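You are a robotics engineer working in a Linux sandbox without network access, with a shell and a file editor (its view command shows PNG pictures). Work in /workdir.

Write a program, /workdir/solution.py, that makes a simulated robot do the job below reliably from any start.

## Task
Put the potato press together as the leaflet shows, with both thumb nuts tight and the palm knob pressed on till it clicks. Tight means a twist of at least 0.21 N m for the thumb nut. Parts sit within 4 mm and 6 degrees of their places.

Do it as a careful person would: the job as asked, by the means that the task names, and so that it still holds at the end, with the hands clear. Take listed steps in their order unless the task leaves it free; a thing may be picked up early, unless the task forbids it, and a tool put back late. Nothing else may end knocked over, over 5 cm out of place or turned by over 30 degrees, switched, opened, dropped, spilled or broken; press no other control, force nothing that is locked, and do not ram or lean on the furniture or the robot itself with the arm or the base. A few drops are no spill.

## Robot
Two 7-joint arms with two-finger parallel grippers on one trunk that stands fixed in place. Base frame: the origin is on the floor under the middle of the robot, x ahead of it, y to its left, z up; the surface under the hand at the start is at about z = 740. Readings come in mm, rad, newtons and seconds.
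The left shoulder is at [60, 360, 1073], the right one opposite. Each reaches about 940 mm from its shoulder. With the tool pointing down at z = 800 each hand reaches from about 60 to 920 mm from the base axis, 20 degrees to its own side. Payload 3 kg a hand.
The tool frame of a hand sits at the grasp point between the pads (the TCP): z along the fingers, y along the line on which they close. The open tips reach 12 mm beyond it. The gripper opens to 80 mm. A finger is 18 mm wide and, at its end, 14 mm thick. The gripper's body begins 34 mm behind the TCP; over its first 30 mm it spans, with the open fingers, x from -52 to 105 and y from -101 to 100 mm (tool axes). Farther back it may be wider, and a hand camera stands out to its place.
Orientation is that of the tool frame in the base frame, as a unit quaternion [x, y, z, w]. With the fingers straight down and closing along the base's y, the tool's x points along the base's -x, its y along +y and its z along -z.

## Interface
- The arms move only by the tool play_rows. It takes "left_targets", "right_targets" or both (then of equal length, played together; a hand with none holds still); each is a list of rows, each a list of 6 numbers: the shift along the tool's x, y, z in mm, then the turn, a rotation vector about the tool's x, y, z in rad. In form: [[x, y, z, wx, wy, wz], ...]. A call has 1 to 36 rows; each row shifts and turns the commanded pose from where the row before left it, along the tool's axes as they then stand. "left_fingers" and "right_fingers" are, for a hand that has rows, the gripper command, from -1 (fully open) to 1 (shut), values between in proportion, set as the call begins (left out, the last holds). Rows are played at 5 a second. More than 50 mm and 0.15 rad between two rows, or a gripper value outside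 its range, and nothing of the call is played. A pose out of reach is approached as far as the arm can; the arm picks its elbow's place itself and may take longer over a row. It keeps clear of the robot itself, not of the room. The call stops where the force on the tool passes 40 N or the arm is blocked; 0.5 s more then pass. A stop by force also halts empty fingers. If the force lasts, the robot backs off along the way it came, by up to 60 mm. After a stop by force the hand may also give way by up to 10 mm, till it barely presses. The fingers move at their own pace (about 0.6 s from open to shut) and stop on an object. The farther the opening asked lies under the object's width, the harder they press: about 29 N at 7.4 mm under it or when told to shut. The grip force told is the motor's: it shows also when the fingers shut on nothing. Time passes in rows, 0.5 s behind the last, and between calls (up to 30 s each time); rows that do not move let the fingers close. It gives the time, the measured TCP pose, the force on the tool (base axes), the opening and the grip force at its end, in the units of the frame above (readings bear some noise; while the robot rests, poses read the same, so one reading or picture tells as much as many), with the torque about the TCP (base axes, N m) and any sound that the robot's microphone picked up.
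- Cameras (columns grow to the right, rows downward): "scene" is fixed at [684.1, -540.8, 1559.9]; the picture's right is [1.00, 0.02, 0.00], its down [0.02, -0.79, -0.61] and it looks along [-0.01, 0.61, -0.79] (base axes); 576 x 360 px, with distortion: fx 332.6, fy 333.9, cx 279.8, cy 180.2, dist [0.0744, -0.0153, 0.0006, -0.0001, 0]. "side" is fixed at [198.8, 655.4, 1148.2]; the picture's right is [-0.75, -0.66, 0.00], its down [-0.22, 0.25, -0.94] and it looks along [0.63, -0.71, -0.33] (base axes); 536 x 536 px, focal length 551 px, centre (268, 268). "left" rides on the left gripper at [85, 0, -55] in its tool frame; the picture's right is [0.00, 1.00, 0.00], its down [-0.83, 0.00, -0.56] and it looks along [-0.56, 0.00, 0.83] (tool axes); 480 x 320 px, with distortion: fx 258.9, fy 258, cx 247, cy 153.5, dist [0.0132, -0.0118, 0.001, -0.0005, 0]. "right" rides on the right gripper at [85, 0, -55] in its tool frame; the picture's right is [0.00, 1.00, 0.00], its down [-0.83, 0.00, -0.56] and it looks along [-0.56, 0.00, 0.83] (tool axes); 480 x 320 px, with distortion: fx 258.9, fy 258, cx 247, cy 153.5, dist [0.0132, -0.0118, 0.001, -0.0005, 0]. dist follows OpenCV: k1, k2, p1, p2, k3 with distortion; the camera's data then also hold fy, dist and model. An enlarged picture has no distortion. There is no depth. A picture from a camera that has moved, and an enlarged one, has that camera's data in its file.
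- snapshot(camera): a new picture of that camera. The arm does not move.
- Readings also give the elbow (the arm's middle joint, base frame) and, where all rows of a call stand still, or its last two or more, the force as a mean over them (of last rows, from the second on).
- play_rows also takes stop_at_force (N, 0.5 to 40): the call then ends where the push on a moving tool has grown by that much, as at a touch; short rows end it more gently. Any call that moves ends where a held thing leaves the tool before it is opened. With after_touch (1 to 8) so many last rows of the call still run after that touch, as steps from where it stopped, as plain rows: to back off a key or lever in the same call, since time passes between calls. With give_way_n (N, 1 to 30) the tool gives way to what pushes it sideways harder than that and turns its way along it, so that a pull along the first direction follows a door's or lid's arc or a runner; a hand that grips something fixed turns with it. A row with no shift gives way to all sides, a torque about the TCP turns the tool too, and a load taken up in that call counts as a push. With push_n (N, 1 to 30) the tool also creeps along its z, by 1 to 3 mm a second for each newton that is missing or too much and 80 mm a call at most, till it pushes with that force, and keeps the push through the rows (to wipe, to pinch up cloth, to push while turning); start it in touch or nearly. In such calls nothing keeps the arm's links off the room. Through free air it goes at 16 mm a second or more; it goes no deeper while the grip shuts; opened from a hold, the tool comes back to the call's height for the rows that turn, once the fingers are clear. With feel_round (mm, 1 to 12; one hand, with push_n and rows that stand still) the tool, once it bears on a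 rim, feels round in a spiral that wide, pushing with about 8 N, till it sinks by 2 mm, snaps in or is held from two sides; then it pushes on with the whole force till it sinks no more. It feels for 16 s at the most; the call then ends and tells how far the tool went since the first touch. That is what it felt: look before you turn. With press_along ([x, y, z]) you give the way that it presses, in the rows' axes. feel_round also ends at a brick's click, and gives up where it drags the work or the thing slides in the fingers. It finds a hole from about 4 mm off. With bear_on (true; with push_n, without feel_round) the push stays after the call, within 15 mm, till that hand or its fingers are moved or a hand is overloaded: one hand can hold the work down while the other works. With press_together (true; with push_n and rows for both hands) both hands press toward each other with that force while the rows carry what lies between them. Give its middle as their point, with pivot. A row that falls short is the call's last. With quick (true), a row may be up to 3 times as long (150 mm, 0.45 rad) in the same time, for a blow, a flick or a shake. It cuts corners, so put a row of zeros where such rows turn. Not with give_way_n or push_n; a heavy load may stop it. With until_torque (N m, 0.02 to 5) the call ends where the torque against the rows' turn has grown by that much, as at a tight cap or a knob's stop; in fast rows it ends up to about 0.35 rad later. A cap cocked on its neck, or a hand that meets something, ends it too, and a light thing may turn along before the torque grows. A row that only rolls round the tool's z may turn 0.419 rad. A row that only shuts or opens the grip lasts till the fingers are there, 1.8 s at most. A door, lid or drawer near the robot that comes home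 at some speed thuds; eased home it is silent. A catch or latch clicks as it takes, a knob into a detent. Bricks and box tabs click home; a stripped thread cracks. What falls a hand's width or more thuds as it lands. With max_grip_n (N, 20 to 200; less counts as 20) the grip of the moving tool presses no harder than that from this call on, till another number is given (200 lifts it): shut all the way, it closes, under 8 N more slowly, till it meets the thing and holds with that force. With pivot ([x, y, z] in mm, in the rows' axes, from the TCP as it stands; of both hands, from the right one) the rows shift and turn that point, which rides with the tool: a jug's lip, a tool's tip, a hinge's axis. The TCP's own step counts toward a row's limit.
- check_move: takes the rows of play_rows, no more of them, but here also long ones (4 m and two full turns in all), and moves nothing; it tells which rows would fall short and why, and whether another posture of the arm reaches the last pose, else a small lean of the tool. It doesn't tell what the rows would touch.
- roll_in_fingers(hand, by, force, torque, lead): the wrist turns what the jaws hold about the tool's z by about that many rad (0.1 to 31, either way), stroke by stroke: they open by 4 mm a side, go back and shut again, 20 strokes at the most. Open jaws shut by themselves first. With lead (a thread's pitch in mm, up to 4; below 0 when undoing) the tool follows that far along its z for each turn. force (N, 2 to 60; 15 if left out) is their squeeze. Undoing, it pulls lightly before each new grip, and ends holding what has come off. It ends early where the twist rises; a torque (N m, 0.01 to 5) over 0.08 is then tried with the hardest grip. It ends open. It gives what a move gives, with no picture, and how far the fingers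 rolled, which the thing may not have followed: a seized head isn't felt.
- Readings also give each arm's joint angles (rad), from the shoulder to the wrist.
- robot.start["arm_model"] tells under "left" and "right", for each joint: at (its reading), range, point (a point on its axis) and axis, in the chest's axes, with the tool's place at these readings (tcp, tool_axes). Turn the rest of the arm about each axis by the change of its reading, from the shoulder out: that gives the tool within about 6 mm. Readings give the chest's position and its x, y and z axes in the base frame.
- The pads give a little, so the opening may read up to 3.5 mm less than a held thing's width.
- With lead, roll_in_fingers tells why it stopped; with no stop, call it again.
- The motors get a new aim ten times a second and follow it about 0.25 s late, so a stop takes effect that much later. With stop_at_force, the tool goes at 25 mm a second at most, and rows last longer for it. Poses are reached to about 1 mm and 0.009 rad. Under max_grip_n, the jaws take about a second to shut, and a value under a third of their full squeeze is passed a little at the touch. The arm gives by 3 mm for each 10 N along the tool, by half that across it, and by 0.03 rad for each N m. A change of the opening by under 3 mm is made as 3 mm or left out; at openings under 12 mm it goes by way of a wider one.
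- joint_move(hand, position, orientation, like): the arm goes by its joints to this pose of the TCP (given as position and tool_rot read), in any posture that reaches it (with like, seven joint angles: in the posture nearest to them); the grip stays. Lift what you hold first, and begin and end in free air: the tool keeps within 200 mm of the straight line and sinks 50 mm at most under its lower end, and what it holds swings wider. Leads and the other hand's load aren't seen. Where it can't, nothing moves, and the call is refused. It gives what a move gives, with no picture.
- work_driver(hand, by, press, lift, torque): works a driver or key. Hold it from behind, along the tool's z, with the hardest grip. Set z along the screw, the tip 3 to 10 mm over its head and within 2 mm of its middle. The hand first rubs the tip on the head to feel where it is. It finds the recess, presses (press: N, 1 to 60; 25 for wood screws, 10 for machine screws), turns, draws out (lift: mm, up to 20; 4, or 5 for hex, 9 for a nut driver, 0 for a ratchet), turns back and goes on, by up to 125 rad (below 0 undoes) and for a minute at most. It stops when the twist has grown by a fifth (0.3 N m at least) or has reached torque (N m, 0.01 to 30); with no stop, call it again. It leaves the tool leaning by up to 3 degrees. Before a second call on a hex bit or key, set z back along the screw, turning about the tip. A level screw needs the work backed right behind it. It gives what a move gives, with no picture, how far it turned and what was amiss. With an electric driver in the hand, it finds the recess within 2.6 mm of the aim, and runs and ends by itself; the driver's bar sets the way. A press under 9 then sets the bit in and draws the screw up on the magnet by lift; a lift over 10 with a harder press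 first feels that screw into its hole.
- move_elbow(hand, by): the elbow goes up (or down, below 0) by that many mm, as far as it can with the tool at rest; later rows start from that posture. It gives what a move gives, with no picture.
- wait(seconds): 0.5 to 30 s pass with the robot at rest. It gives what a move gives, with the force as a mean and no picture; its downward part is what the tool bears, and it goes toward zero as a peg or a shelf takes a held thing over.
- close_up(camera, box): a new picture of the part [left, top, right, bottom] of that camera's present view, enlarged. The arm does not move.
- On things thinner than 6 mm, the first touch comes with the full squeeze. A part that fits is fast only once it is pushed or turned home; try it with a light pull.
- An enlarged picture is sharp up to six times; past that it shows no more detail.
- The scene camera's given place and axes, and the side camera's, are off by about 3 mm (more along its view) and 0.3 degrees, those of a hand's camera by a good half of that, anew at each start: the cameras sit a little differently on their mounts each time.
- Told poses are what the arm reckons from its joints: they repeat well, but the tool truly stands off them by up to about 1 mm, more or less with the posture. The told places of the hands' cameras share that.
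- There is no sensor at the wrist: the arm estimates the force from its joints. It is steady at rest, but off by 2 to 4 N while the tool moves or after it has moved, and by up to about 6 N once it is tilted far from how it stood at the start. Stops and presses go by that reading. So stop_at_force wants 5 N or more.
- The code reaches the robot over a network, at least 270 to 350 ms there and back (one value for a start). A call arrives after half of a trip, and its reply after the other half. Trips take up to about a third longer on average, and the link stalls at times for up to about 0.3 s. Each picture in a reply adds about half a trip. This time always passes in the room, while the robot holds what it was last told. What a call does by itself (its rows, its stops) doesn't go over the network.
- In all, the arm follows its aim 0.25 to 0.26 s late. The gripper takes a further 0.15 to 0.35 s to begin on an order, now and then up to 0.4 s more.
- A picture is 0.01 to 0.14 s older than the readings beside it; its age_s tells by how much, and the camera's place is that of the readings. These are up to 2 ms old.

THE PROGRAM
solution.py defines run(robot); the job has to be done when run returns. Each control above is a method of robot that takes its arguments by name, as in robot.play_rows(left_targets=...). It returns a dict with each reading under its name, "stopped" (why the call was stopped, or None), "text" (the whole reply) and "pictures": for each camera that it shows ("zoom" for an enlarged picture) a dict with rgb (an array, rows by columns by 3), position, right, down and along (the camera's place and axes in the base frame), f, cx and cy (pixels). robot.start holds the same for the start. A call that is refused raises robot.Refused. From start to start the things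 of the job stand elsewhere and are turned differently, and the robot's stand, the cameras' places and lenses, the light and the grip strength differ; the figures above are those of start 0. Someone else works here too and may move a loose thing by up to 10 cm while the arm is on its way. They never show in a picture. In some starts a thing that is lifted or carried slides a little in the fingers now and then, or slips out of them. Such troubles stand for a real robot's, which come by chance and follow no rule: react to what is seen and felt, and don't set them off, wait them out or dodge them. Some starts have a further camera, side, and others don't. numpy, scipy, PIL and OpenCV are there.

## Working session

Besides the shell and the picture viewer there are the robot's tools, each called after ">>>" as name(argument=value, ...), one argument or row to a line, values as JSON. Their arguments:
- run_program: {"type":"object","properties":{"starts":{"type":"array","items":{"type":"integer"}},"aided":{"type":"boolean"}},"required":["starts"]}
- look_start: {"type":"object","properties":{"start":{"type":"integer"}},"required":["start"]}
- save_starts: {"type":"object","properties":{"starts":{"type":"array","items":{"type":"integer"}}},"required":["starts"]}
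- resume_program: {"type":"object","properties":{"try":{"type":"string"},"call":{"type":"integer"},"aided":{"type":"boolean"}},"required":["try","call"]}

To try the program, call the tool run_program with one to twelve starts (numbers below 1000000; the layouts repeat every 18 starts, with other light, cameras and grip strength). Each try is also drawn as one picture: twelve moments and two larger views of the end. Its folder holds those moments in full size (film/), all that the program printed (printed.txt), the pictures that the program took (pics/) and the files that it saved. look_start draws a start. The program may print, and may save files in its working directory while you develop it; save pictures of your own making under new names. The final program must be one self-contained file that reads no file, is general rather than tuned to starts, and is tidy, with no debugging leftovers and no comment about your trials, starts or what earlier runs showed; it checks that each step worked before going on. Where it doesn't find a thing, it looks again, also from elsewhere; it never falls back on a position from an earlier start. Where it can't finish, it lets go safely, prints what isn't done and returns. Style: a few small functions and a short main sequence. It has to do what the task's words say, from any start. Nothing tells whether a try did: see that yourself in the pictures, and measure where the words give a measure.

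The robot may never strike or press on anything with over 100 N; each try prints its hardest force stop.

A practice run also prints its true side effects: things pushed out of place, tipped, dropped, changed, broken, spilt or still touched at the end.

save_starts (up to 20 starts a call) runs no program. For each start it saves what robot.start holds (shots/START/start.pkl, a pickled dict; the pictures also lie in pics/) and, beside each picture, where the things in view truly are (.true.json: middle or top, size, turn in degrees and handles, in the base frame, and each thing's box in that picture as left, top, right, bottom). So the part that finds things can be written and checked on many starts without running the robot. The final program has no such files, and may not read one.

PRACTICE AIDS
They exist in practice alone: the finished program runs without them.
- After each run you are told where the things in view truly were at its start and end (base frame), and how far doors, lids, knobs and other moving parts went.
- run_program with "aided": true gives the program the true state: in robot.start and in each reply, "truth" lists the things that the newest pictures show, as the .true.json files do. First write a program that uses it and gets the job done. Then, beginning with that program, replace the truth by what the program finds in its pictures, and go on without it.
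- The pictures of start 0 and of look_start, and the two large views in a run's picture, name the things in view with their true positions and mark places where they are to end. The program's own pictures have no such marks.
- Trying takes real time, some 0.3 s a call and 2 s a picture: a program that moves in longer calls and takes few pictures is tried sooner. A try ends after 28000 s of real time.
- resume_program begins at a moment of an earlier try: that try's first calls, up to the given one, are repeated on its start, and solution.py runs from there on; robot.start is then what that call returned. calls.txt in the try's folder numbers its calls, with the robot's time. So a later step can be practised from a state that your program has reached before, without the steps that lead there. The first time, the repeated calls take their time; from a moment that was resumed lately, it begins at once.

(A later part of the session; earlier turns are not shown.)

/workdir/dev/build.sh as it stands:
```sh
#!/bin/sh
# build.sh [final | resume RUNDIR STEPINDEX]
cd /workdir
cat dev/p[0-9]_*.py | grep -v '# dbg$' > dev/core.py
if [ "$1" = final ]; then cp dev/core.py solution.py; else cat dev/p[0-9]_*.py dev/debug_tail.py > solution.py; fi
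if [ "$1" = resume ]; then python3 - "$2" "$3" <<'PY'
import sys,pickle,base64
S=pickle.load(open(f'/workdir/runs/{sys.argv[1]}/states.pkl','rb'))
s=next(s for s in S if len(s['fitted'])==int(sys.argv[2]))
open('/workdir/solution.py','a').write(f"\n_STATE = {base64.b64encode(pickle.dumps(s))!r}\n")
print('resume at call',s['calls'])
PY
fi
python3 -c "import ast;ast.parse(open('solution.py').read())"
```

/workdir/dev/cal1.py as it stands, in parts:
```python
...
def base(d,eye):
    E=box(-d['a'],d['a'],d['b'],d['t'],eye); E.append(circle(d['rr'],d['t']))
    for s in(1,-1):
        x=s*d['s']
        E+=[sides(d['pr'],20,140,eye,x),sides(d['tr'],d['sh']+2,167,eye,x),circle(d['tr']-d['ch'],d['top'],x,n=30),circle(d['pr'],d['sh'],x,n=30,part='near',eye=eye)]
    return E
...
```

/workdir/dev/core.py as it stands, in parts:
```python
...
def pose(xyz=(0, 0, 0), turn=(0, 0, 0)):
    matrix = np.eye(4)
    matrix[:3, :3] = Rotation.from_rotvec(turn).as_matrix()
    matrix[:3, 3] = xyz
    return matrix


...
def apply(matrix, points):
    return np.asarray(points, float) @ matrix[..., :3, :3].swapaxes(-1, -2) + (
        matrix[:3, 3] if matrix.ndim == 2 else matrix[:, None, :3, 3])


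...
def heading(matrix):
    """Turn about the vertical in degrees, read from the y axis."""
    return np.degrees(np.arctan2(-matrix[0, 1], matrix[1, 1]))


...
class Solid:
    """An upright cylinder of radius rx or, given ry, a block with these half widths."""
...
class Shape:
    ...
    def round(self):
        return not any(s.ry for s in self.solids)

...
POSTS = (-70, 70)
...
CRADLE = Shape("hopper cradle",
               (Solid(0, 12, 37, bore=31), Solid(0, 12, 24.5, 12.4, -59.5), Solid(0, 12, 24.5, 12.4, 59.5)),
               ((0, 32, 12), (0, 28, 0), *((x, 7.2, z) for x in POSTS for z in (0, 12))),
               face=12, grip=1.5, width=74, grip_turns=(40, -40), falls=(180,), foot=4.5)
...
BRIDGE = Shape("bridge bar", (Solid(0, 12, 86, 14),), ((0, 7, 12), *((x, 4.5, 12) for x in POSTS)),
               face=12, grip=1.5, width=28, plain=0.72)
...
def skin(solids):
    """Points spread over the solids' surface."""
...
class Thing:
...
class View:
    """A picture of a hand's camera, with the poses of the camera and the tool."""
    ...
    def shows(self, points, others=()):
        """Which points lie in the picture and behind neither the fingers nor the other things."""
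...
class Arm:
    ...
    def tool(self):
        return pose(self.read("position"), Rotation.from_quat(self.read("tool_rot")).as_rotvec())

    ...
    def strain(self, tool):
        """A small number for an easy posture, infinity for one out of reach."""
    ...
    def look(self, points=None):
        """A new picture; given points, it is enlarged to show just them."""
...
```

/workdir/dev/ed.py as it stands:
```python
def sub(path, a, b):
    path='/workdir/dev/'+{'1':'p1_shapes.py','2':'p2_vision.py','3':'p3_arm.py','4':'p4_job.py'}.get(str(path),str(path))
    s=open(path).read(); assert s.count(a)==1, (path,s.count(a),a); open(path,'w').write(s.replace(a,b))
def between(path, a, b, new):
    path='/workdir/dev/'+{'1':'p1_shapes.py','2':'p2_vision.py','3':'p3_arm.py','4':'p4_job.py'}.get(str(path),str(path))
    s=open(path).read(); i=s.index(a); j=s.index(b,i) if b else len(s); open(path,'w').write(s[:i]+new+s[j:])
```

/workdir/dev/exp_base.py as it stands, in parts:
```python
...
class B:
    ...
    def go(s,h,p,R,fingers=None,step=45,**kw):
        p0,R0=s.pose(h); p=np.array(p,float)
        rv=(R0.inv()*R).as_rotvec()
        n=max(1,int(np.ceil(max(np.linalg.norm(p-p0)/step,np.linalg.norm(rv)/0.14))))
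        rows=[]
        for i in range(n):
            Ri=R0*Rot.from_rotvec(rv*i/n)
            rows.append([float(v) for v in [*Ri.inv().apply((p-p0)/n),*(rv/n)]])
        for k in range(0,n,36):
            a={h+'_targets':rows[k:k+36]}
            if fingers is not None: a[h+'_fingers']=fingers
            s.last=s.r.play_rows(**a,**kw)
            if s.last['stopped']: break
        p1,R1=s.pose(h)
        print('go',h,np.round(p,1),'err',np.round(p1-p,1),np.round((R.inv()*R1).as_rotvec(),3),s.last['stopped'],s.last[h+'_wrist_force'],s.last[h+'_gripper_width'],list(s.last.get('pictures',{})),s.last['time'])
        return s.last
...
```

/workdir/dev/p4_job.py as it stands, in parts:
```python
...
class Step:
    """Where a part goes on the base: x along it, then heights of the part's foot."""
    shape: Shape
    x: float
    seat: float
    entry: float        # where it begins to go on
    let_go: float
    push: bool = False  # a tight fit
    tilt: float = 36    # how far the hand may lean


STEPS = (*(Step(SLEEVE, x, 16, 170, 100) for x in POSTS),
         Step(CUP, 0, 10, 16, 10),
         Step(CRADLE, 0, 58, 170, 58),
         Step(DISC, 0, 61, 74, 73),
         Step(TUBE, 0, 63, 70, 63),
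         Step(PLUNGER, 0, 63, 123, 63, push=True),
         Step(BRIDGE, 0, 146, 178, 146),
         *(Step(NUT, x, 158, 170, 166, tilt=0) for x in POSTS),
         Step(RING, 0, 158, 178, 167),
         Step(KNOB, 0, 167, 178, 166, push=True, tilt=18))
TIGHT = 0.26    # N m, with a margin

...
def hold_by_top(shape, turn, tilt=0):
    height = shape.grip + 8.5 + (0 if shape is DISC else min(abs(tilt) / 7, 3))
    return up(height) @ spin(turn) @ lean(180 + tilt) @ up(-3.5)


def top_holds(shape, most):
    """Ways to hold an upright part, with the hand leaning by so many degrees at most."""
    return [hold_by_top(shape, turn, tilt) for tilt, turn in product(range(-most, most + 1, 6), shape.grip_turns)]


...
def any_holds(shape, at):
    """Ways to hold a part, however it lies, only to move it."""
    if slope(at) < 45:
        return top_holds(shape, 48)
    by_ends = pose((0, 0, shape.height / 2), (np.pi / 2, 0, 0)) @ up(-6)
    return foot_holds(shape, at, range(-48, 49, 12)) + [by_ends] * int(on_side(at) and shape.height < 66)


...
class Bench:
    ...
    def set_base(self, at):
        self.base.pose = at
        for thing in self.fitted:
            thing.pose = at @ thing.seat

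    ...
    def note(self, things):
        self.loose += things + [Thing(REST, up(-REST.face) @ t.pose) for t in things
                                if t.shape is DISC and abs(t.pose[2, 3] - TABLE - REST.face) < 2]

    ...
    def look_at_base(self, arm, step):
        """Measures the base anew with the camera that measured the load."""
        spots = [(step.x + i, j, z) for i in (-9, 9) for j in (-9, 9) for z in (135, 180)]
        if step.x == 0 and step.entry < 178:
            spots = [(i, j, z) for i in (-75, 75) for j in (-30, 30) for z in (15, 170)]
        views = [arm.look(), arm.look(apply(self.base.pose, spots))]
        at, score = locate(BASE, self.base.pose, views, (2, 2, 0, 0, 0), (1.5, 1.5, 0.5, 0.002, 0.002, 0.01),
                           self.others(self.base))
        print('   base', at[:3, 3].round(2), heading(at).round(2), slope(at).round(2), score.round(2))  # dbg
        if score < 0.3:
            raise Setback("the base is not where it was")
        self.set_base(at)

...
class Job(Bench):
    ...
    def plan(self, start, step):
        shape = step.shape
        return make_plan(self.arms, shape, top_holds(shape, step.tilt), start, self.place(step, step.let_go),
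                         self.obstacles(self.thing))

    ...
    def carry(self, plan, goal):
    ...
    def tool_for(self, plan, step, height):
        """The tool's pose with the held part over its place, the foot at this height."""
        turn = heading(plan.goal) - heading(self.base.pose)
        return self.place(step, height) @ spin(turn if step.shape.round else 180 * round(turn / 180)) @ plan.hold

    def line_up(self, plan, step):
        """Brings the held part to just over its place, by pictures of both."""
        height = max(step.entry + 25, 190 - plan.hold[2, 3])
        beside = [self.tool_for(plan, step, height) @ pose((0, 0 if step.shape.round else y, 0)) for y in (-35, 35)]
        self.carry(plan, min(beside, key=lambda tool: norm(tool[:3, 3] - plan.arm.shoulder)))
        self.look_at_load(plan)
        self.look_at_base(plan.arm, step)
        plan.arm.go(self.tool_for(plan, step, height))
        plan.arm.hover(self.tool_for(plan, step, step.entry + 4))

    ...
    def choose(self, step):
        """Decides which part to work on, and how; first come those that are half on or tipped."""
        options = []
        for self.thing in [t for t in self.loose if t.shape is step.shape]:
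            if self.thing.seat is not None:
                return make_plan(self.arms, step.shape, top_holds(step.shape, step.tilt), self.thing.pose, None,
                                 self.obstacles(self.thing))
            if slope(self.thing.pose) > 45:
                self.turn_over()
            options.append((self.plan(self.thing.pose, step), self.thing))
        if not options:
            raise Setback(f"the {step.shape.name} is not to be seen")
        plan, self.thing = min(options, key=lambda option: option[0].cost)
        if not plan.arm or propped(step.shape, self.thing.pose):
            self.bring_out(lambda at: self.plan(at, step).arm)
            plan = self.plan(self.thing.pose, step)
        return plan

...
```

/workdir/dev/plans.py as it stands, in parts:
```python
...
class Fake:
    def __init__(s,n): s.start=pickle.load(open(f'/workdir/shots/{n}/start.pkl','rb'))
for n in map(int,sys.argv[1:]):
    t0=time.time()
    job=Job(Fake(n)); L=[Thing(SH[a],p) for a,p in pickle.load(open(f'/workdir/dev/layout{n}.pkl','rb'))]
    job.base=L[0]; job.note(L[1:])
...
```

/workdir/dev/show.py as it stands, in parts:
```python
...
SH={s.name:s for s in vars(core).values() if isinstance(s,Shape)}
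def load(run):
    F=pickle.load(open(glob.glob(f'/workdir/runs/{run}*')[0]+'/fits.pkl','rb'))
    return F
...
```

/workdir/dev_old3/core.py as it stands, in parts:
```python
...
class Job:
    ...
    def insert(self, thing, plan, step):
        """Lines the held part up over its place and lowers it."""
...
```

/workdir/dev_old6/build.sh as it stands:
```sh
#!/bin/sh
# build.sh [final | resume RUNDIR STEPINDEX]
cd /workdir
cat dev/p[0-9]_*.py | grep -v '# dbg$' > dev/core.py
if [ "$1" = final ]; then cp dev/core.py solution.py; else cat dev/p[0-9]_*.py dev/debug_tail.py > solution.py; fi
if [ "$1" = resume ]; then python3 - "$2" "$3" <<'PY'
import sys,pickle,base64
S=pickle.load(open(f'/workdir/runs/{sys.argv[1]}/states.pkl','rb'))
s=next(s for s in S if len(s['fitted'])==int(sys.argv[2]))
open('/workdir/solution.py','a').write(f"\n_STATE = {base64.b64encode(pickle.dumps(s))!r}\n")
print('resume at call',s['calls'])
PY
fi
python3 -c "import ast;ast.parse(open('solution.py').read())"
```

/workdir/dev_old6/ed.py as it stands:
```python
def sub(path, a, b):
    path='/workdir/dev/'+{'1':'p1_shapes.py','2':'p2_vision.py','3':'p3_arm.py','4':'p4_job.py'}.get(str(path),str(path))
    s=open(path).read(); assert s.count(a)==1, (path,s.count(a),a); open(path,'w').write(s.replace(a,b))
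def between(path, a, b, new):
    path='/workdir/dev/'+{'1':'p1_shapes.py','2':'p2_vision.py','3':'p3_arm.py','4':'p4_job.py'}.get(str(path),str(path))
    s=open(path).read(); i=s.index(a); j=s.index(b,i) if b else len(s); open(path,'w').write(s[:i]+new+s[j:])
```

```bash
cd /workdir/dev && python3 - <<'EOF'
from ed import *
sub(4, '''        spots = [(step.x + i, j, z) for i in (-9, 9) for j in (-9, 9) for z in (135, 180)]
        if step.x == 0 and step.entry < 178:
            spots = [(i, j, z) for i in (-75, 75) for j in (-30, 30) for z in (15, 170)]
        views = [arm.look(), arm.look(apply(self.base.pose, spots))]
''', '''        areas = [top for top in POST_TOPS if top.x == step.x or not step.shape.round] or [Solid(15, 170, 75, 30)]
        views = [arm.look()] + [arm.look(apply(self.base.pose, skin([area]))) for area in areas]
''')
sub(4, '''TIGHT = 0.26''', '''POST_TOPS = [Solid(135, 180, 10, x=x) for x in POSTS]
TIGHT = 0.26''')
sub(4, '''    def line_up(self, plan, step):
        """Brings the held part to just over its place, by pictures of both."""
        height = max(step.entry + 25, 190 - plan.hold[2, 3])
        beside = [self.tool_for(plan, step, height) @ pose((0, 0 if step.shape.round else y, 0)) for y in (-35, 35)]
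        self.carry(plan, min(beside, key=lambda tool: norm(tool[:3, 3] - plan.arm.shoulder)))
''', '''    def vantage(self, plan, over):
        """A pose near the given one from which the camera sees the posts past a long part in the hand."""
        arm, tops = plan.arm, apply(self.base.pose, skin(POST_TOPS))

        def merit(tool):
            others = [*self.fitted, Thing(self.thing.shape, tool @ inv(plan.hold))]
            seen = View(arm.wide, tool @ arm.mount, tool, arm.opening).shows(tops, others).mean()
            return seen - norm(tool - over) / 400 - arm.strain(tool) / 20

        return max((pose((x, y, 0)) @ over for x, y in product(range(0, -61, -20), range(-60, 61, 20))), key=merit)

    def line_up(self, plan, step):
        """Brings the held part to just over its place, by pictures of both."""
        height = max(step.entry + 25, 190 - plan.hold[2, 3])
        over = self.tool_for(plan, step, height)
        self.carry(plan, over if step.shape.round else self.vantage(plan, over))
''')
sub(4, '''    return [hold_by_top(shape, turn, tilt) for tilt, turn in product(range(-most, most + 1, 6), shape.grip_turns)]
''', '''    return [hold_by_top(shape, turn, tilt) for tilt, turn in product(range(-most, most + 1, 6), shape.grip_turns)]
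''')
EOF
cd /workdir && dev/build.sh && cat > dev/vant.py <<'EOF'
import sys,time; sys.path.insert(0,'/workdir/dev')
from show import *
class Fake:
    def __init__(s,n): s.start=pickle.load(open(f'/workdir/shots/{n}/start.pkl','rb'))
for n in map(int,sys.argv[1:]):
    job=Job(Fake(n)); L=[Thing(SH[a],p) for a,p in pickle.load(open(f'/workdir/dev/layout{n}.pkl','rb'))]
    job.base=L[0]; job.note(L[1:]); s=f'{n} h{heading(job.base.pose):.0f} x{job.base.pose[0,3]:.0f} '
    def pick(plan):
        if not plan.arm: raise Setback
    def put(plan,at):
        global s
        s+=' RELAY'; job.thing.pose=at
    job.pick,job.put_down=pick,put
    for step in STEPS[:8]:
        if step.shape.round: job.thing=next(t for t in job.loose if t.shape is step.shape)
        else:
            plan=job.choose(step); arm=plan.arm
            arm.reply=dict(arm.reply); arm.reply[arm.side+'_gripper_width']=step.shape.width
            over=job.tool_for(plan,step,max(step.entry+25,190-plan.hold[2,3])); t0=time.time(); tool=job.vantage(plan,over); t1=time.time()
            old=min([over@pose((0,y,0)) for y in (-35,35)],key=lambda t:norm(t[:3,3]-arm.shoulder))
            def vis(tool): return [int(100*View(arm.wide,tool@arm.mount,tool,arm.opening).shows(apply(job.base.pose,skin([t])),[*job.fitted,Thing(step.shape,tool@inv(plan.hold))]).mean()) for t in POST_TOPS]
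            s+=f" | {step.shape.name.split()[-1]} {arm.side[0]}{np.degrees(np.arcsin(plan.hold[2,0])):.0f}/{plan.cost:.0f} {(tool-over)[:2,3].round()} {vis(tool)} old {vis(old)}"
        thing=job.thing
        thing.seat=pose((step.x,0,step.seat)); job.loose.remove(thing); job.fitted.append(thing); job.set_base(job.base.pose)
    print(s,f'{t1-t0:.1f}s')
EOF
(python3 dev/vant.py 0 1 2 3 4 5 6 7 8 > /tmp/a.txt &  python3 dev/vant.py 9 10 11 12 13 14 15 16 17 > /tmp/b.txt; wait); cat /tmp/a.txt /tmp/b.txt
```

```text
0 h87 x755  | cradle r-0/9 [ 0. 20.] [82, 68] old [34, 92] | bar r-12/7 [-60. -20.] [100, 47] old [27, 20] 0.5s
1 h89 x755  | cradle l-0/11 [-60.  40.] [96, 100] old [15, 100] | bar r-12/7 [-60. -20.] [100, 49] old [24, 20] 0.5s
2 h87 x765  | cradle r-0/9 [-60. -40.] [100, 95] old [100, 14] | bar r-0/6 [-60.   0.] [95, 32] old [63, 3] 0.5s
3 h90 x766  | cradle r-0/10 [-60. -40.] [100, 98] old [100, 13] | bar r-6/8 [-60. -20.] [100, 22] old [38, 12] 0.5s
4 h176 x696  | cradle l-0/5 [-40. -60.] [96, 96] old [15, 100] | bar l30/16 [-40. -60.] [88, 42] old [100, 15] 0.5s
5 h90 x769  | cradle r-0/8 [-20.  20.] [44, 92] old [34, 92] | bar r-0/8 [-60.   0.] [83, 35] old [61, 2] 0.5s
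6 h93 x764  | cradle r-0/9 [-20.  20.] [45, 93] old [28, 92] | bar r-0/8 [-60. -20.] [100, 17] old [60, 3] 0.5s
7 h94 x757  | cradle l-0/7 [  0. -20.] [70, 77] old [93, 25] | bar l-0/6 [-60.   0.] [36, 96] old [3, 57] 0.5s
8 h88 x764  | cradle r-0/8 [ 0. 20.] [81, 70] old [34, 92] | bar r-12/7 [-60. -20.] [100, 52] old [30, 23] 0.5s
9 h95 x721  | cradle r-0/5 [-20.  20.] [53, 92] old [33, 92] | bar r-0/6 [-60. -20.] [100, 20] old [62, 3] 0.5s
10 h85 x761  | cradle r-0/7 [ 0. 20.] [85, 70] old [34, 92] | bar r-12/8 [-60.   0.] [64, 79] old [27, 21] 0.5s
11 h87 x751  | cradle r-0/10 [0. 0.] [82, 40] old [33, 92] | bar l-0/7 [-60.  20.] [17, 100] old [3, 55] 0.5s
12 h90 x765  | cradle r-0/8 [-20.  20.] [45, 92] old [34, 92] | bar r-6/8 [-60. -20.] [100, 28] old [42, 15] 0.5s
13 h89 x767  | cradle r-0/8 [-20.  20.] [44, 92] old [34, 92] | bar r-12/8 [-60. -20.] [100, 52] old [26, 19] 0.5s
14 h91 x764  | cradle r-0/9 [-20.  20.] [45, 93] old [34, 92] | bar r-6/8 [-60. -20.] [100, 30] old [45, 15] 0.5s
15 h89 x746  | cradle r-6/15 [-20.  20.] [52, 77] old [39, 82] | bar r-12/7 [-60. -20.] [100, 50] old [25, 19] 0.5s
16 h92 x751  | cradle l-0/8 [  0. -20.] [67, 75] old [93, 25] | bar r-6/7 [-60. -20.] [100, 32] old [45, 17] 0.5s
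17 h89 x755  | cradle l-0/11 [0. 0.] [41, 83] old [93, 25] | bar r-12/7 [-60. -20.] [100, 50] old [23, 17] 0.5s
```

```bash
cd /workdir/dev && python3 - <<'EOF'
from ed import *
sub(4, '''    tilt: float = 36    # how far the hand may lean
''', '''    leans: tuple = (-36, 36)    # how far the hand may lean; below 0 its camera dips and sees less of the base
''')
sub(4, "Step(CRADLE, 0, 58, 170, 58),", "Step(CRADLE, 0, 58, 170, 58, leans=(-18, 36)),")
sub(4, "Step(BRIDGE, 0, 146, 178, 146),", "Step(BRIDGE, 0, 146, 178, 146, leans=(-12, 36)),")
sub(4, "166, tilt=0)", "166, leans=(0, 0))")
sub(4, "push=True, tilt=18)", "push=True, leans=(-18, 18))")
sub(4, '''def top_holds(shape, most):
    """Ways to hold an upright part, with the hand leaning by so many degrees at most."""
    return [hold_by_top(shape, turn, tilt) for tilt, turn in product(range(-most, most + 1, 6), shape.grip_turns)]
''', '''def top_holds(shape, least, most):
    """Ways to hold an upright part, with the hand leaning between these angles."""
    return [hold_by_top(shape, turn, tilt) for tilt, turn in product(range(least, most + 1, 6), shape.grip_turns)]
''')
sub(4, "return top_holds(shape, 48)", "return top_holds(shape, -48, 48)")
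sub(4, "top_holds(shape, step.tilt), start,", "top_holds(shape, *step.leans), start,")
sub(4, "top_holds(step.shape, step.tilt), self.thing.pose", "top_holds(step.shape, *step.leans), self.thing.pose")
EOF
cd /workdir && grep -n "step.tilt\|top_holds" dev/p4_job.py; dev/build.sh && (python3 dev/plans.py 0 1 2 3 4 5 6 7 8 > /tmp/a.txt &  python3 dev/plans.py 9 10 11 12 13 14 15 16 17 > /tmp/b.txt; wait); cat /tmp/a.txt /tmp/b.txt | cut -c1-250
```

```text
47:def top_holds(shape, least, most):
62:        return top_holds(shape, -48, 48)
315:        return make_plan(self.arms, shape, top_holds(shape, *step.leans), start, self.place(step, step.let_go),
582:                return make_plan(self.arms, step.shape, top_holds(step.shape, *step.leans), self.thing.pose, None,
0  sle:l-24/10h170 sle:l-6/7h75 cup:RELAY(l-30/13h160)r-0/7h150 cra:r-0/9h122 dis:l-0/15h160 tub:l-12/7h115 plu:l-12/5h75 bar:r-12/7h140 nut:r-0/4h99 nut:l-0/5h139 rin:r-6/6h171 kno:r-6/5h162 45s
1  sle:l-24/8h90 sle:l-6/7h123 cup:l-6/16h90 cra:l-0/11h146 dis:r-6/14h167 tub:l-12/7h160 plu:r-12/4h95 bar:r-12/7h145 nut:r-0/4h144 nut:RELAY(r-6/5h33)l-0/5h139 rin:r-12/7h195 kno:r-6/5h177 61s
2  sle:r-0/5h60 sle:l-12/7h60 cup:RELAY(l-0/3h30)r-0/7h110 cra:r-0/9h156 dis:l-12/19h116 tub:l-12/9h134 plu:l-24/7h115 bar:r-0/6h166 nut:r-0/4h109 nut:RELAY(r-0/3h34)l-0/7h129 rin:r-6/5h176 kno:r-6/4h192 68s
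3  sle:l-24/8h80 sle:RELAY(l-42/21h110)l-6/6h105 cup:l-6/17h157 cra:r-0/10h146 dis:l-6/17h161 tub:r-12/6h120 plu:RELAY(r-0/3h35)r-12/5h125 bar:r-6/8h161 nut:r-0/4h134 nut:RELAY(r-0/3h34)l-0/6h134 rin:r-12/6h165 kno:r-12/5h116 88s
4  sle:l-6/7h150 sle:l-0/6h130 cup:l-0/6h70 cra:l-0/5h136 dis:l-0/12h120 tub:l-0/3h100 plu:l-0/3h130 bar:l30/16h184 nut:RELAY(r-0/3h34)l-0/5h184 nut:r-0/4h54 rin:r-6/5h116 kno:l-0/4h98 53s
5  sle:l-30/9h165 sle:RELAY(l-42/22h70)l-12/6h135 cup:r-0/10h140 cra:r-0/8h146 dis:l-6/18h141 tub:l-12/8h55 plu:l-24/6h160 bar:r-0/8h166 nut:r-0/4h54 nut:RELAY(r-0/3h34)l-0/7h129 rin:r-12/7h165 kno:r-6/5h177 50s
6  sle:l-24/9h140 sle:l-6/6h80 cup:l-6/17h140 cra:r-0/9h136 dis:l-6/16h161 tub:l-12/7h133 plu:r-12/5h140 bar:r-0/8h156 nut:r-0/5h99 nut:RELAY(r-0/3h34)l-0/5h134 rin:r-12/6h110 kno:r-12/5h146 42s
7  sle:l-12/6h130 sle:l-0/6h65 cup:l-0/6h157 cra:l-0/7h136 dis:l-0/12h130 tub:l-12/6h132 plu:l-6/4h105 bar:l-0/6h166 nut:r-0/7h114 nut:l-0/7h184 rin:r-18/7h169 kno:l-6/4h142 42s
8  sle:r-18/8h110 sle:l-6/6h115 cup:l-6/17h120 cra:r-0/8h136 dis:r-6/17h141 tub:l-18/8h115 plu:l-18/5h85 bar:r-12/7h155 nut:r-0/4h54 nut:RELAY(r-0/3h34)l-0/6h129 rin:r-6/5h171 kno:l-18/6h161 41s
9  sle:r-0/6h60 sle:l-6/9h95 cup:l-0/6h152 cra:r-0/5h136 dis:l-0/13h156 tub:l-6/4h115 plu:l-6/4h138 bar:r-0/6h142 nut:r-0/4h144 nut:r-0/6h184 rin:r-6/6h186 kno:r-0/4h168 40s
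10  sle:r-0/6h130 sle:l-6/7h110 cup:l-0/9h156 cra:r-0/7h146 dis:l-0/15h160 tub:l-6/7h128 plu:r-12/5h80 bar:r-12/8h165 nut:r-0/4h64 nut:RELAY(r-24/19h31)l-0/5h134 rin:r-12/6h155 kno:r-12/5h176 50s
11  sle:r-6/7h130 sle:l-0/6h70 cup:l-0/7h150 cra:r-0/10h136 dis:l-0/13h130 tub:l-6/5h133 plu:l-6/4h75 bar:l-0/7h172 nut:r-0/5h99 nut:RELAY(r-0/3h34)l-0/4h144 rin:r-12/6h170 kno:r-12/5h151 60s
12  sle:r-6/6h50 sle:l-6/6h40 cup:l-6/17h158 cra:r-0/8h146 dis:l-6/17h131 tub:l-24/17h140 plu:l-18/5h120 bar:r-6/8h136 nut:r-0/4h59 nut:RELAY(r-0/4h34)l-0/5h134 rin:r-6/6h171 kno:r-12/5h161 50s
13  sle:l-24/8h100 sle:l-6/7h60 cup:l-6/18h154 cra:r-0/8h152 dis:l-6/16h131 tub:l-12/7h132 plu:r-12/5h110 bar:r-12/8h155 nut:r-0/4h134 nut:RELAY(r-0/3h34)l-0/5h149 rin:r-12/6h140 kno:r-12/5h91 51s
14  sle:r-6/6h80 sle:l-6/7h120 cup:l-6/21h150 cra:r-0/9h136 dis:l-0/15h140 tub:l-12/7h130 plu:l-18/5h147 bar:r-6/8h156 nut:r-0/5h69 nut:RELAY(r-0/3h34)l-0/5h134 rin:r-12/6h150 kno:r-12/5h161 48s
15  sle:r-0/6h80 sle:l-0/5h130 cup:l-0/8h155 cra:r-6/15h136 dis:l-0/14h150 tub:l-6/5h127 plu:l-12/4h105 bar:r-12/7h155 nut:r-0/4h99 nut:RELAY(r-0/3h34)l-0/4h144 rin:r-6/5h111 kno:r-6/5h177 53s
16  sle:r-6/7h130 sle:l-0/7h120 cup:l-0/8h130 cra:l-0/8h132 dis:l-0/14h171 tub:l-6/5h130 plu:l-12/4h149 bar:r-6/7h166 nut:r-0/4h89 nut:l-0/6h169 rin:r-6/5h181 kno:r-6/5h177 49s
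17  sle:l-24/8h135 sle:l-6/7h60 cup:l-0/9h150 cra:l-0/11h136 dis:l-0/15h146 tub:l-12/6h105 plu:l-12/5h147 bar:r-12/7h150 nut:r-0/4h114 nut:RELAY(r-12/5h67)l-0/4h134 rin:r-6/5h126 kno:r-6/5h152 51s
```

>>> run_program(
  starts=[79,80,81,82,83,84,85,86,87,94],
  aided=false,
)

```text
start 79: the program ran to its end; ended at 1038 s after 353 calls; force stops 0; side effects: none; picture: runs/031_start79/film.png
truly, at the start (base frame, mm): press base middle [757.0, 72.0, 825.0], turned -86.0 degrees; mash cup middle [730.0, 267.0, 759.0], turned -76.0 degrees; spacer sleeve middle [592.0, -54.0, 761.0], turned 8.0 degrees; spacer sleeve middle [545.0, 304.0, 761.0], turned 13.0 degrees; hopper cradle middle [637.0, 80.0, 746.0], turned -90.0 degrees; ricing disc middle [689.0, 398.0, 761.0], turned -92.0 degrees; hopper tube middle [847.0, 361.0, 770.0], turned 13.0 degrees; press plunger middle [597.0, 393.0, 797.0], turned 32.0 degrees; bridge bar middle [551.0, 88.0, 746.0], turned -99.0 degrees; buffer ring middle [772.0, -246.0, 744.0], turned -101.0 degrees; thumb nut middle [695.0, -193.0, 747.0], turned 117.0 degrees; thumb nut middle [693.0, -104.0, 747.0], turned -9.0 degrees; palm knob middle [547.0, -229.0, 752.0], turned -31.0 degrees; disc rest middle [689.0, 398.0, 750.0], turned -92.0 degrees; rack rod middle [695.0, 513.0, 762.0], turned 0.0 degrees; rack rod middle [695.0, 546.0, 762.0], turned 0.0 degrees
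truly, at the end (base frame, mm): press base middle [756.0, 72.0, 825.0], turned -86.0 degrees; mash cup middle [757.0, 73.0, 769.0], turned -112.0 degrees; spacer sleeve middle [761.0, 3.0, 777.0], turned 17.0 degrees; spacer sleeve middle [752.0, 142.0, 777.0], turned -33.0 degrees; hopper cradle middle [756.0, 73.0, 804.0], turned -86.0 degrees; ricing disc middle [755.0, 73.0, 802.0], turned -108.0 degrees; hopper tube middle [755.0, 73.0, 833.0], turned -29.0 degrees; press plunger middle [755.0, 73.0, 861.0], turned 5.0 degrees; bridge bar middle [756.0, 73.0, 892.0], turned -86.0 degrees; buffer ring middle [755.0, 73.0, 902.0], turned -81.0 degrees; thumb nut middle [761.0, 3.0, 905.0], turned 110.0 degrees; thumb nut middle [752.0, 142.0, 905.0], turned 12.0 degrees; palm knob middle [755.0, 73.0, 921.0], turned -2.0 degrees; disc rest middle [689.0, 398.0, 750.0], turned -92.0 degrees; rack rod middle [695.0, 513.0, 762.0], turned 0.0 degrees; rack rod middle [695.0, 546.0, 762.0], turned 0.0 degrees

start 80: the program ran to its end; ended at 1014 s after 339 calls; force stops 0; side effects: none; picture: runs/031_start80/film.png
truly, at the start (base frame, mm): press base middle [764.0, -27.0, 825.0], turned -92.0 degrees; mash cup middle [766.0, 339.0, 759.0], turned 117.0 degrees; spacer sleeve middle [734.0, 237.0, 761.0], turned 115.0 degrees; spacer sleeve middle [634.0, 201.0, 761.0], turned -72.0 degrees; hopper cradle middle [632.0, 36.0, 746.0], turned -98.0 degrees; ricing disc middle [575.0, 251.0, 761.0], turned -89.0 degrees; hopper tube middle [862.0, 306.0, 770.0], turned -168.0 degrees; press plunger middle [628.0, 337.0, 797.0], turned -87.0 degrees; bridge bar middle [533.0, -26.0, 746.0], turned 83.0 degrees; buffer ring middle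 [587.0, -101.0, 744.0], turned -91.0 degrees; thumb nut middle [660.0, -337.0, 747.0], turned -149.0 degrees; thumb nut middle [548.0, -309.0, 747.0], turned -109.0 degrees; palm knob middle [745.0, 143.0, 752.0], turned -91.0 degrees; disc rest middle [575.0, 251.0, 750.0], turned -89.0 degrees; rack rod middle [695.0, 413.0, 762.0], turned 0.0 degrees; rack rod middle [695.0, 446.0, 762.0], turned 0.0 degrees
truly, at the end (base frame, mm): press base middle [764.0, -27.0, 825.0], turned -92.0 degrees; mash cup middle [764.0, -27.0, 769.0], turned 64.0 degrees; spacer sleeve middle [767.0, 43.0, 777.0], turned 96.0 degrees; spacer sleeve middle [760.0, -97.0, 777.0], turned -100.0 degrees; hopper cradle middle [763.0, -27.0, 804.0], turned -92.0 degrees; ricing disc middle [763.0, -26.0, 802.0], turned -116.0 degrees; hopper tube middle [762.0, -27.0, 833.0], turned 139.0 degrees; press plunger middle [762.0, -26.0, 861.0], turned -113.0 degrees; bridge bar middle [763.0, -26.0, 892.0], turned 88.0 degrees; buffer ring middle [762.0, -26.0, 902.0], turned -93.0 degrees; thumb nut middle [767.0, 43.0, 905.0], turned -127.0 degrees; thumb nut middle [761.0, -97.0, 905.0], turned -115.0 degrees; palm knob middle [762.0, -26.0, 920.0], turned -99.0 degrees; disc rest middle [574.0, 251.0, 750.0], turned -89.0 degrees; rack rod middle [695.0, 413.0, 762.0], turned 0.0 degrees; rack rod middle [695.0, 446.0, 762.0], turned 0.0 degrees

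start 81: the program ran to its end; ended at 1077 s after 349 calls; force stops 0; side effects: none; picture: runs/031_start81/film.png
truly, at the start (base frame, mm): press base middle [721.0, -20.0, 825.0], turned -85.0 degrees; mash cup middle [729.0, 153.0, 759.0], turned -72.0 degrees; spacer sleeve middle [854.0, 277.0, 761.0], turned -160.0 degrees; spacer sleeve middle [510.0, 234.0, 761.0], turned -104.0 degrees; hopper cradle middle [568.0, 4.0, 746.0], turned 98.0 degrees; ricing disc middle [673.0, 253.0, 761.0], turned -95.0 degrees; hopper tube middle [761.0, 321.0, 770.0], turned 77.0 degrees; press plunger middle [590.0, 225.0, 797.0], turned -26.0 degrees; bridge bar middle [558.0, -279.0, 746.0], turned 100.0 degrees; buffer ring middle [802.0, -207.0, 744.0], turned 103.0 degrees; thumb nut middle [757.0, -264.0, 747.0], turned -97.0 degrees; thumb nut middle [681.0, -280.0, 747.0], turned 23.0 degrees; palm knob middle [569.0, -132.0, 752.0], turned -135.0 degrees; rack rod middle [695.0, 413.0, 762.0], turned 0.0 degrees; disc rest middle [673.0, 253.0, 750.0], turned -95.0 degrees; rack rod middle [695.0, 446.0, 762.0], turned 0.0 degrees
truly, at the end (base frame, mm): press base middle [721.0, -20.0, 825.0], turned -85.0 degrees; mash cup middle [722.0, -19.0, 769.0], turned -78.0 degrees; spacer sleeve middle [715.0, 50.0, 777.0], turned -179.0 degrees; spacer sleeve middle [728.0, -89.0, 777.0], turned -94.0 degrees; hopper cradle middle [722.0, -19.0, 804.0], turned 95.0 degrees; ricing disc middle [721.0, -18.0, 802.0], turned -129.0 degrees; hopper tube middle [721.0, -20.0, 833.0], turned 47.0 degrees; press plunger middle [722.0, -20.0, 861.0], turned -41.0 degrees; bridge bar middle [722.0, -19.0, 892.0], turned 95.0 degrees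; buffer ring middle [722.0, -20.0, 902.0], turned 157.0 degrees; thumb nut middle [728.0, -89.0, 905.0], turned -109.0 degrees; thumb nut middle [715.0, 50.0, 905.0], turned 24.0 degrees; palm knob middle [722.0, -20.0, 921.0], turned -134.0 degrees; rack rod middle [695.0, 413.0, 762.0], turned 0.0 degrees; rack rod middle [695.0, 446.0, 762.0], turned 0.0 degrees; rack rod middle [695.0, 479.0, 762.0], turned 0.0 degrees

start 82: the program ran to its end; ended at 2039 s after 675 calls; force stops 0; side effects: none; picture: runs/031_start82/film.png
truly, at the start (base frame, mm): press base middle [760.0, -7.0, 825.0], turned -95.0 degrees; mash cup middle [684.0, 145.0, 759.0], turned 6.0 degrees; spacer sleeve middle [660.0, -62.0, 761.0], turned -79.0 degrees; spacer sleeve middle [833.0, 308.0, 761.0], turned -176.0 degrees; hopper cradle middle [581.0, 9.0, 746.0], turned 98.0 degrees; ricing disc middle [697.0, 231.0, 761.0], turned -94.0 degrees; hopper tube middle [742.0, 337.0, 770.0], turned 138.0 degrees; press plunger middle [581.0, 167.0, 797.0], turned 54.0 degrees; bridge bar middle [573.0, -203.0, 746.0], turned -175.0 degrees; buffer ring middle [641.0, -138.0, 744.0], turned 64.0 degrees; thumb nut middle [571.0, -295.0, 747.0], turned -97.0 degrees; thumb nut middle [910.0, -315.0, 747.0], turned -102.0 degrees; palm knob middle [733.0, -272.0, 752.0], turned 176.0 degrees; disc rest middle [697.0, 231.0, 750.0], turned -94.0 degrees; rack rod middle [695.0, 413.0, 762.0], turned 0.0 degrees; rack rod middle [695.0, 446.0, 762.0], turned 0.0 degrees
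truly, at the end (base frame, mm): press base middle [760.0, -6.0, 825.0], turned -95.0 degrees; mash cup middle [760.0, -6.0, 769.0], turned 1.0 degrees; spacer sleeve middle [754.0, -77.0, 777.0], turned -43.0 degrees; spacer sleeve middle [766.0, 63.0, 777.0], turned 164.0 degrees; hopper cradle middle [761.0, -7.0, 804.0], turned 85.0 degrees; ricing disc middle [761.0, -6.0, 802.0], turned -90.0 degrees; hopper tube middle [761.0, -7.0, 833.0], turned 88.0 degrees; press plunger middle [761.0, -8.0, 861.0], turned 34.0 degrees; bridge bar middle [761.0, -7.0, 892.0], turned -95.0 degrees; buffer ring middle [761.0, -8.0, 902.0], turned 90.0 degrees; thumb nut middle [754.0, -76.0, 905.0], turned -67.0 degrees; thumb nut middle [766.0, 63.0, 905.0], turned -93.0 degrees; palm knob middle [761.0, -8.0, 920.0], turned -155.0 degrees; rack rod middle [695.0, 413.0, 762.0], turned 0.0 degrees; rack rod middle [695.0, 446.0, 762.0], turned 0.0 degrees; rack rod middle [695.0, 479.0, 762.0], turned 0.0 degrees

start 83: the program ran to its end; ended at 3098 s after 908 calls; force stops 0; side effects: none; picture: runs/031_start83/film.png
truly, at the start (base frame, mm): press base middle [751.0, 29.0, 825.0], turned -93.0 degrees; mash cup middle [693.0, 205.0, 759.0], turned 57.0 degrees; spacer sleeve middle [569.0, 259.0, 761.0], turned -127.0 degrees; spacer sleeve middle [605.0, 119.0, 761.0], turned 171.0 degrees; hopper cradle middle [629.0, -14.0, 746.0], turned 92.0 degrees; ricing disc middle [571.0, 188.0, 761.0], turned -77.0 degrees; hopper tube middle [766.0, 320.0, 770.0], turned 5.0 degrees; press plunger middle [593.0, 348.0, 797.0], turned 156.0 degrees; bridge bar middle [551.0, 30.0, 746.0], turned -90.0 degrees; buffer ring middle [769.0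, -280.0, 744.0], turned 22.0 degrees; thumb nut middle [699.0, -154.0, 747.0], turned 163.0 degrees; thumb nut middle [530.0, -99.0, 747.0], turned -157.0 degrees; palm knob middle [633.0, -233.0, 752.0], turned -26.0 degrees; disc rest middle [571.0, 188.0, 750.0], turned -77.0 degrees; rack rod middle [695.0, 463.0, 762.0], turned 0.0 degrees; press leaflet middle [933.0, 63.0, 873.0], turned -88.0 degrees
truly, at the end (base frame, mm): press base middle [751.0, 30.0, 825.0], turned -92.0 degrees; mash cup middle [751.0, 31.0, 769.0], turned 65.0 degrees; spacer sleeve middle [754.0, 100.0, 777.0], turned -91.0 degrees; spacer sleeve middle [748.0, -40.0, 777.0], turned 145.0 degrees; hopper cradle middle [752.0, 30.0, 804.0], turned 88.0 degrees; ricing disc middle [751.0, 30.0, 802.0], turned -145.0 degrees; hopper tube middle [752.0, 30.0, 833.0], turned -32.0 degrees; press plunger middle [752.0, 29.0, 861.0], turned 133.0 degrees; bridge bar middle [752.0, 30.0, 892.0], turned -92.0 degrees; buffer ring middle [752.0, 30.0, 902.0], turned 45.0 degrees; thumb nut middle [748.0, -40.0, 905.0], turned 17.0 degrees; thumb nut middle [754.0, 100.0, 905.0], turned -162.0 degrees; palm knob middle [752.0, 29.0, 920.0], turned -8.0 degrees; rack rod middle [695.0, 463.0, 762.0], turned 0.0 degrees; rack rod middle [695.0, 496.0, 762.0], turned 0.0 degrees; disc rest middle [571.0, 189.0, 750.0], turned -77.0 degrees

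start 84: the program ran to its end; ended at 1020 s after 332 calls; force stops 0; side effects: none; picture: runs/031_start84/film.png
truly, at the start (base frame, mm): press base middle [765.0, -20.0, 825.0], turned -90.0 degrees; mash cup middle [757.0, 139.0, 759.0], turned -99.0 degrees; spacer sleeve middle [524.0, 200.0, 761.0], turned -43.0 degrees; spacer sleeve middle [578.0, 343.0, 761.0], turned 10.0 degrees; hopper cradle middle [605.0, 14.0, 746.0], turned -123.0 degrees; ricing disc middle [610.0, 247.0, 761.0], turned -94.0 degrees; hopper tube middle [913.0, 256.0, 770.0], turned 103.0 degrees; press plunger middle [824.0, 337.0, 797.0], turned -45.0 degrees; bridge bar middle [533.0, -181.0, 746.0], turned -103.0 degrees; buffer ring middle [718.0, -194.0, 744.0], turned 70.0 degrees; thumb nut middle [541.0, -306.0, 747.0], turned 51.0 degrees; thumb nut middle [741.0, -249.0, 747.0], turned -23.0 degrees; palm knob middle [636.0, -156.0, 752.0], turned -8.0 degrees; disc rest middle [610.0, 247.0, 750.0], turned -94.0 degrees; rack rod middle [695.0, 413.0, 762.0], turned 0.0 degrees; rack rod middle [695.0, 446.0, 762.0], turned 0.0 degrees
truly, at the end (base frame, mm): press base middle [765.0, -20.0, 825.0], turned -90.0 degrees; mash cup middle [765.0, -20.0, 769.0], turned -119.0 degrees; spacer sleeve middle [765.0, -90.0, 777.0], turned -94.0 degrees; spacer sleeve middle [765.0, 49.0, 777.0], turned -10.0 degrees; hopper cradle middle [764.0, -20.0, 804.0], turned -90.0 degrees; ricing disc middle [764.0, -20.0, 802.0], turned -129.0 degrees; hopper tube middle [763.0, -21.0, 833.0], turned 51.0 degrees; press plunger middle [763.0, -21.0, 861.0], turned -75.0 degrees; bridge bar middle [764.0, -20.0, 892.0], turned -90.0 degrees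; buffer ring middle [763.0, -21.0, 902.0], turned 99.0 degrees; thumb nut middle [765.0, -90.0, 905.0], turned 39.0 degrees; thumb nut middle [765.0, 50.0, 905.0], turned 57.0 degrees; palm knob middle [763.0, -21.0, 921.0], turned -2.0 degrees; disc rest middle [610.0, 247.0, 750.0], turned -94.0 degrees; rack rod middle [695.0, 413.0, 762.0], turned 0.0 degrees; rack rod middle [695.0, 446.0, 762.0], turned 0.0 degrees

start 85: the program ran to its end; ended at 1225 s after 404 calls; force stops 0; side effects: none; picture: runs/031_start85/film.png
truly, at the start (base frame, mm): press base middle [767.0, -14.0, 825.0], turned -91.0 degrees; mash cup middle [746.0, 147.0, 759.0], turned 8.0 degrees; spacer sleeve middle [612.0, 364.0, 761.0], turned 134.0 degrees; spacer sleeve middle [635.0, 312.0, 761.0], turned 4.0 degrees; hopper cradle middle [633.0, -95.0, 746.0], turned -90.0 degrees; ricing disc middle [644.0, 244.0, 761.0], turned -98.0 degrees; hopper tube middle [805.0, 297.0, 770.0], turned -159.0 degrees; press plunger middle [639.0, 104.0, 797.0], turned 133.0 degrees; bridge bar middle [540.0, 88.0, 746.0], turned -102.0 degrees; buffer ring middle [552.0, -73.0, 744.0], turned 128.0 degrees; thumb nut middle [713.0, -249.0, 747.0], turned -140.0 degrees; thumb nut middle [656.0, -253.0, 747.0], turned 19.0 degrees; palm knob middle [552.0, -269.0, 752.0], turned 16.0 degrees; disc rest middle [644.0, 244.0, 750.0], turned -98.0 degrees; rack rod middle [695.0, 413.0, 762.0], turned 0.0 degrees; rack rod middle [695.0, 446.0, 762.0], turned 0.0 degrees
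truly, at the end (base frame, mm): press base middle [767.0, -14.0, 825.0], turned -91.0 degrees; mash cup middle [767.0, -14.0, 769.0], turned -86.0 degrees; spacer sleeve middle [766.0, -84.0, 777.0], turned 138.0 degrees; spacer sleeve middle [769.0, 56.0, 777.0], turned 36.0 degrees; hopper cradle middle [767.0, -14.0, 804.0], turned -91.0 degrees; ricing disc middle [767.0, -14.0, 802.0], turned -132.0 degrees; hopper tube middle [766.0, -14.0, 833.0], turned 160.0 degrees; press plunger middle [767.0, -14.0, 861.0], turned 123.0 degrees; bridge bar middle [767.0, -13.0, 892.0], turned -91.0 degrees; buffer ring middle [767.0, -15.0, 902.0], turned 122.0 degrees; thumb nut middle [766.0, -84.0, 905.0], turned -144.0 degrees; thumb nut middle [768.0, 56.0, 905.0], turned 40.0 degrees; palm knob middle [767.0, -14.0, 920.0], turned 36.0 degrees; rack rod middle [695.0, 413.0, 762.0], turned 0.0 degrees; rack rod middle [695.0, 446.0, 762.0], turned 0.0 degrees; rack rod middle [695.0, 479.0, 762.0], turned 0.0 degrees

start 86: the program ran to its end; ended at 1310 s after 457 calls; force stops 0; side effects: none; picture: runs/031_start86/film.png
truly, at the start (base frame, mm): press base middle [765.0, -5.0, 825.0], turned -89.0 degrees; mash cup middle [853.0, 247.0, 759.0], turned 4.0 degrees; spacer sleeve middle [607.0, 98.0, 761.0], turned -118.0 degrees; spacer sleeve middle [558.0, 177.0, 761.0], turned -150.0 degrees; hopper cradle middle [644.0, -22.0, 746.0], turned -92.0 degrees; ricing disc middle [665.0, 248.0, 761.0], turned -86.0 degrees; hopper tube middle [663.0, 329.0, 770.0], turned -100.0 degrees; press plunger middle [709.0, 147.0, 797.0], turned -125.0 degrees; bridge bar middle [554.0, -1.0, 746.0], turned 85.0 degrees; buffer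 ring middle [764.0, -352.0, 744.0], turned -135.0 degrees; thumb nut middle [521.0, -191.0, 747.0], turned -30.0 degrees; thumb nut middle [731.0, -270.0, 747.0], turned 69.0 degrees; palm knob middle [667.0, -234.0, 752.0], turned 120.0 degrees; disc rest middle [665.0, 248.0, 750.0], turned -86.0 degrees; rack rod middle [695.0, 413.0, 762.0], turned 0.0 degrees; rack rod middle [695.0, 446.0, 762.0], turned 0.0 degrees
truly, at the end (base frame, mm): press base middle [765.0, -5.0, 825.0], turned -88.0 degrees; mash cup middle [765.0, -5.0, 769.0], turned -34.0 degrees; spacer sleeve middle [763.0, 65.0, 777.0], turned -155.0 degrees; spacer sleeve middle [768.0, -75.0, 777.0], turned 84.0 degrees; hopper cradle middle [765.0, -4.0, 804.0], turned -88.0 degrees; ricing disc middle [764.0, -4.0, 802.0], turned -80.0 degrees; hopper tube middle [765.0, -5.0, 833.0], turned -139.0 degrees; press plunger middle [765.0, -6.0, 861.0], turned -143.0 degrees; bridge bar middle [766.0, -4.0, 892.0], turned 92.0 degrees; buffer ring middle [766.0, -5.0, 902.0], turned -110.0 degrees; thumb nut middle [767.0, -75.0, 905.0], turned -47.0 degrees; thumb nut middle [763.0, 65.0, 905.0], turned 109.0 degrees; palm knob middle [765.0, -5.0, 921.0], turned 137.0 degrees; rack rod middle [695.0, 413.0, 762.0], turned 0.0 degrees; rack rod middle [695.0, 446.0, 762.0], turned 0.0 degrees; rack rod middle [695.0, 479.0, 762.0], turned 0.0 degrees

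start 87: the program ran to its end; ended at 1402 s after 462 calls; force stops 0; side effects: none; picture: runs/031_start87/film.png
truly, at the start (base frame, mm): press base middle [746.0, -5.0, 825.0], turned -91.0 degrees; mash cup middle [756.0, 157.0, 759.0], turned -89.0 degrees; spacer sleeve middle [612.0, 108.0, 761.0], turned -6.0 degrees; spacer sleeve middle [543.0, 132.0, 761.0], turned 103.0 degrees; hopper cradle middle [637.0, -20.0, 746.0], turned -90.0 degrees; ricing disc middle [666.0, 280.0, 761.0], turned -85.0 degrees; hopper tube middle [776.0, 338.0, 770.0], turned 139.0 degrees; press plunger middle [578.0, 214.0, 797.0], turned 133.0 degrees; bridge bar middle [549.0, -70.0, 746.0], turned -104.0 degrees; buffer ring middle [548.0, -237.0, 744.0], turned 76.0 degrees; thumb nut middle [716.0, -346.0, 747.0], turned -44.0 degrees; thumb nut middle [781.0, -279.0, 747.0], turned 69.0 degrees; palm knob middle [773.0, -205.0, 752.0], turned 112.0 degrees; disc rest middle [666.0, 280.0, 750.0], turned -85.0 degrees; rack rod middle [695.0, 413.0, 762.0], turned 0.0 degrees; rack rod middle [695.0, 446.0, 762.0], turned 0.0 degrees
truly, at the end (base frame, mm): press base middle [746.0, -4.0, 825.0], turned -90.0 degrees; mash cup middle [747.0, -4.0, 769.0], turned -105.0 degrees; spacer sleeve middle [746.0, -74.0, 777.0], turned -7.0 degrees; spacer sleeve middle [746.0, 65.0, 777.0], turned 66.0 degrees; hopper cradle middle [746.0, -4.0, 804.0], turned -90.0 degrees; ricing disc middle [746.0, -3.0, 802.0], turned -110.0 degrees; hopper tube middle [746.0, -4.0, 833.0], turned 98.0 degrees; press plunger middle [746.0, -5.0, 861.0], turned 124.0 degrees; bridge bar middle [747.0, -4.0, 892.0], turned -91.0 degrees; buffer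 ring middle [746.0, -4.0, 902.0], turned 88.0 degrees; thumb nut middle [746.0, -74.0, 905.0], turned -43.0 degrees; thumb nut middle [747.0, 66.0, 905.0], turned 59.0 degrees; palm knob middle [746.0, -5.0, 920.0], turned 112.0 degrees; rack rod middle [695.0, 413.0, 762.0], turned 0.0 degrees; rack rod middle [695.0, 446.0, 762.0], turned 0.0 degrees; rack rod middle [695.0, 479.0, 762.0], turned 0.0 degrees

start 94: the program ran to its end; ended at 1019 s after 331 calls; force stops 0; side effects: none; picture: runs/031_start94/film.png
truly, at the start (base frame, mm): press base middle [696.0, 67.0, 825.0], turned 176.0 degrees; mash cup middle [595.0, 428.0, 759.0], turned 165.0 degrees; spacer sleeve middle [620.0, 163.0, 761.0], turned -26.0 degrees; spacer sleeve middle [716.0, 165.0, 761.0], turned -118.0 degrees; hopper cradle middle [664.0, -103.0, 746.0], turned 0.0 degrees; ricing disc middle [559.0, 330.0, 761.0], turned -113.0 degrees; hopper tube middle [707.0, 270.0, 770.0], turned 172.0 degrees; press plunger middle [524.0, 214.0, 797.0], turned -17.0 degrees; bridge bar middle [536.0, 60.0, 746.0], turned -96.0 degrees; buffer ring middle [720.0, -182.0, 744.0], turned 5.0 degrees; thumb nut middle [794.0, -209.0, 747.0], turned 29.0 degrees; thumb nut middle [659.0, -255.0, 747.0], turned 40.0 degrees; palm knob middle [552.0, -202.0, 752.0], turned 70.0 degrees; disc rest middle [559.0, 330.0, 750.0], turned -113.0 degrees; rack rod middle [695.0, 513.0, 762.0], turned 0.0 degrees; press leaflet middle [930.0, 59.0, 873.0], turned -88.0 degrees
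truly, at the end (base frame, mm): press base middle [696.0, 68.0, 825.0], turned 176.0 degrees; mash cup middle [696.0, 68.0, 769.0], turned 116.0 degrees; spacer sleeve middle [626.0, 73.0, 777.0], turned 9.0 degrees; spacer sleeve middle [766.0, 63.0, 777.0], turned -117.0 degrees; hopper cradle middle [696.0, 68.0, 804.0], turned -4.0 degrees; ricing disc middle [696.0, 69.0, 802.0], turned -112.0 degrees; hopper tube middle [696.0, 68.0, 833.0], turned 158.0 degrees; press plunger middle [697.0, 68.0, 861.0], turned -27.0 degrees; bridge bar middle [696.0, 68.0, 892.0], turned 176.0 degrees; buffer ring middle [697.0, 69.0, 902.0], turned 24.0 degrees; thumb nut middle [626.0, 74.0, 905.0], turned 30.0 degrees; thumb nut middle [766.0, 63.0, 905.0], turned 66.0 degrees; palm knob middle [697.0, 68.0, 921.0], turned 95.0 degrees; disc rest middle [559.0, 330.0, 750.0], turned -113.0 degrees; rack rod middle [695.0, 513.0, 762.0], turned 0.0 degrees; rack rod middle [695.0, 546.0, 762.0], turned 0.0 degrees
```

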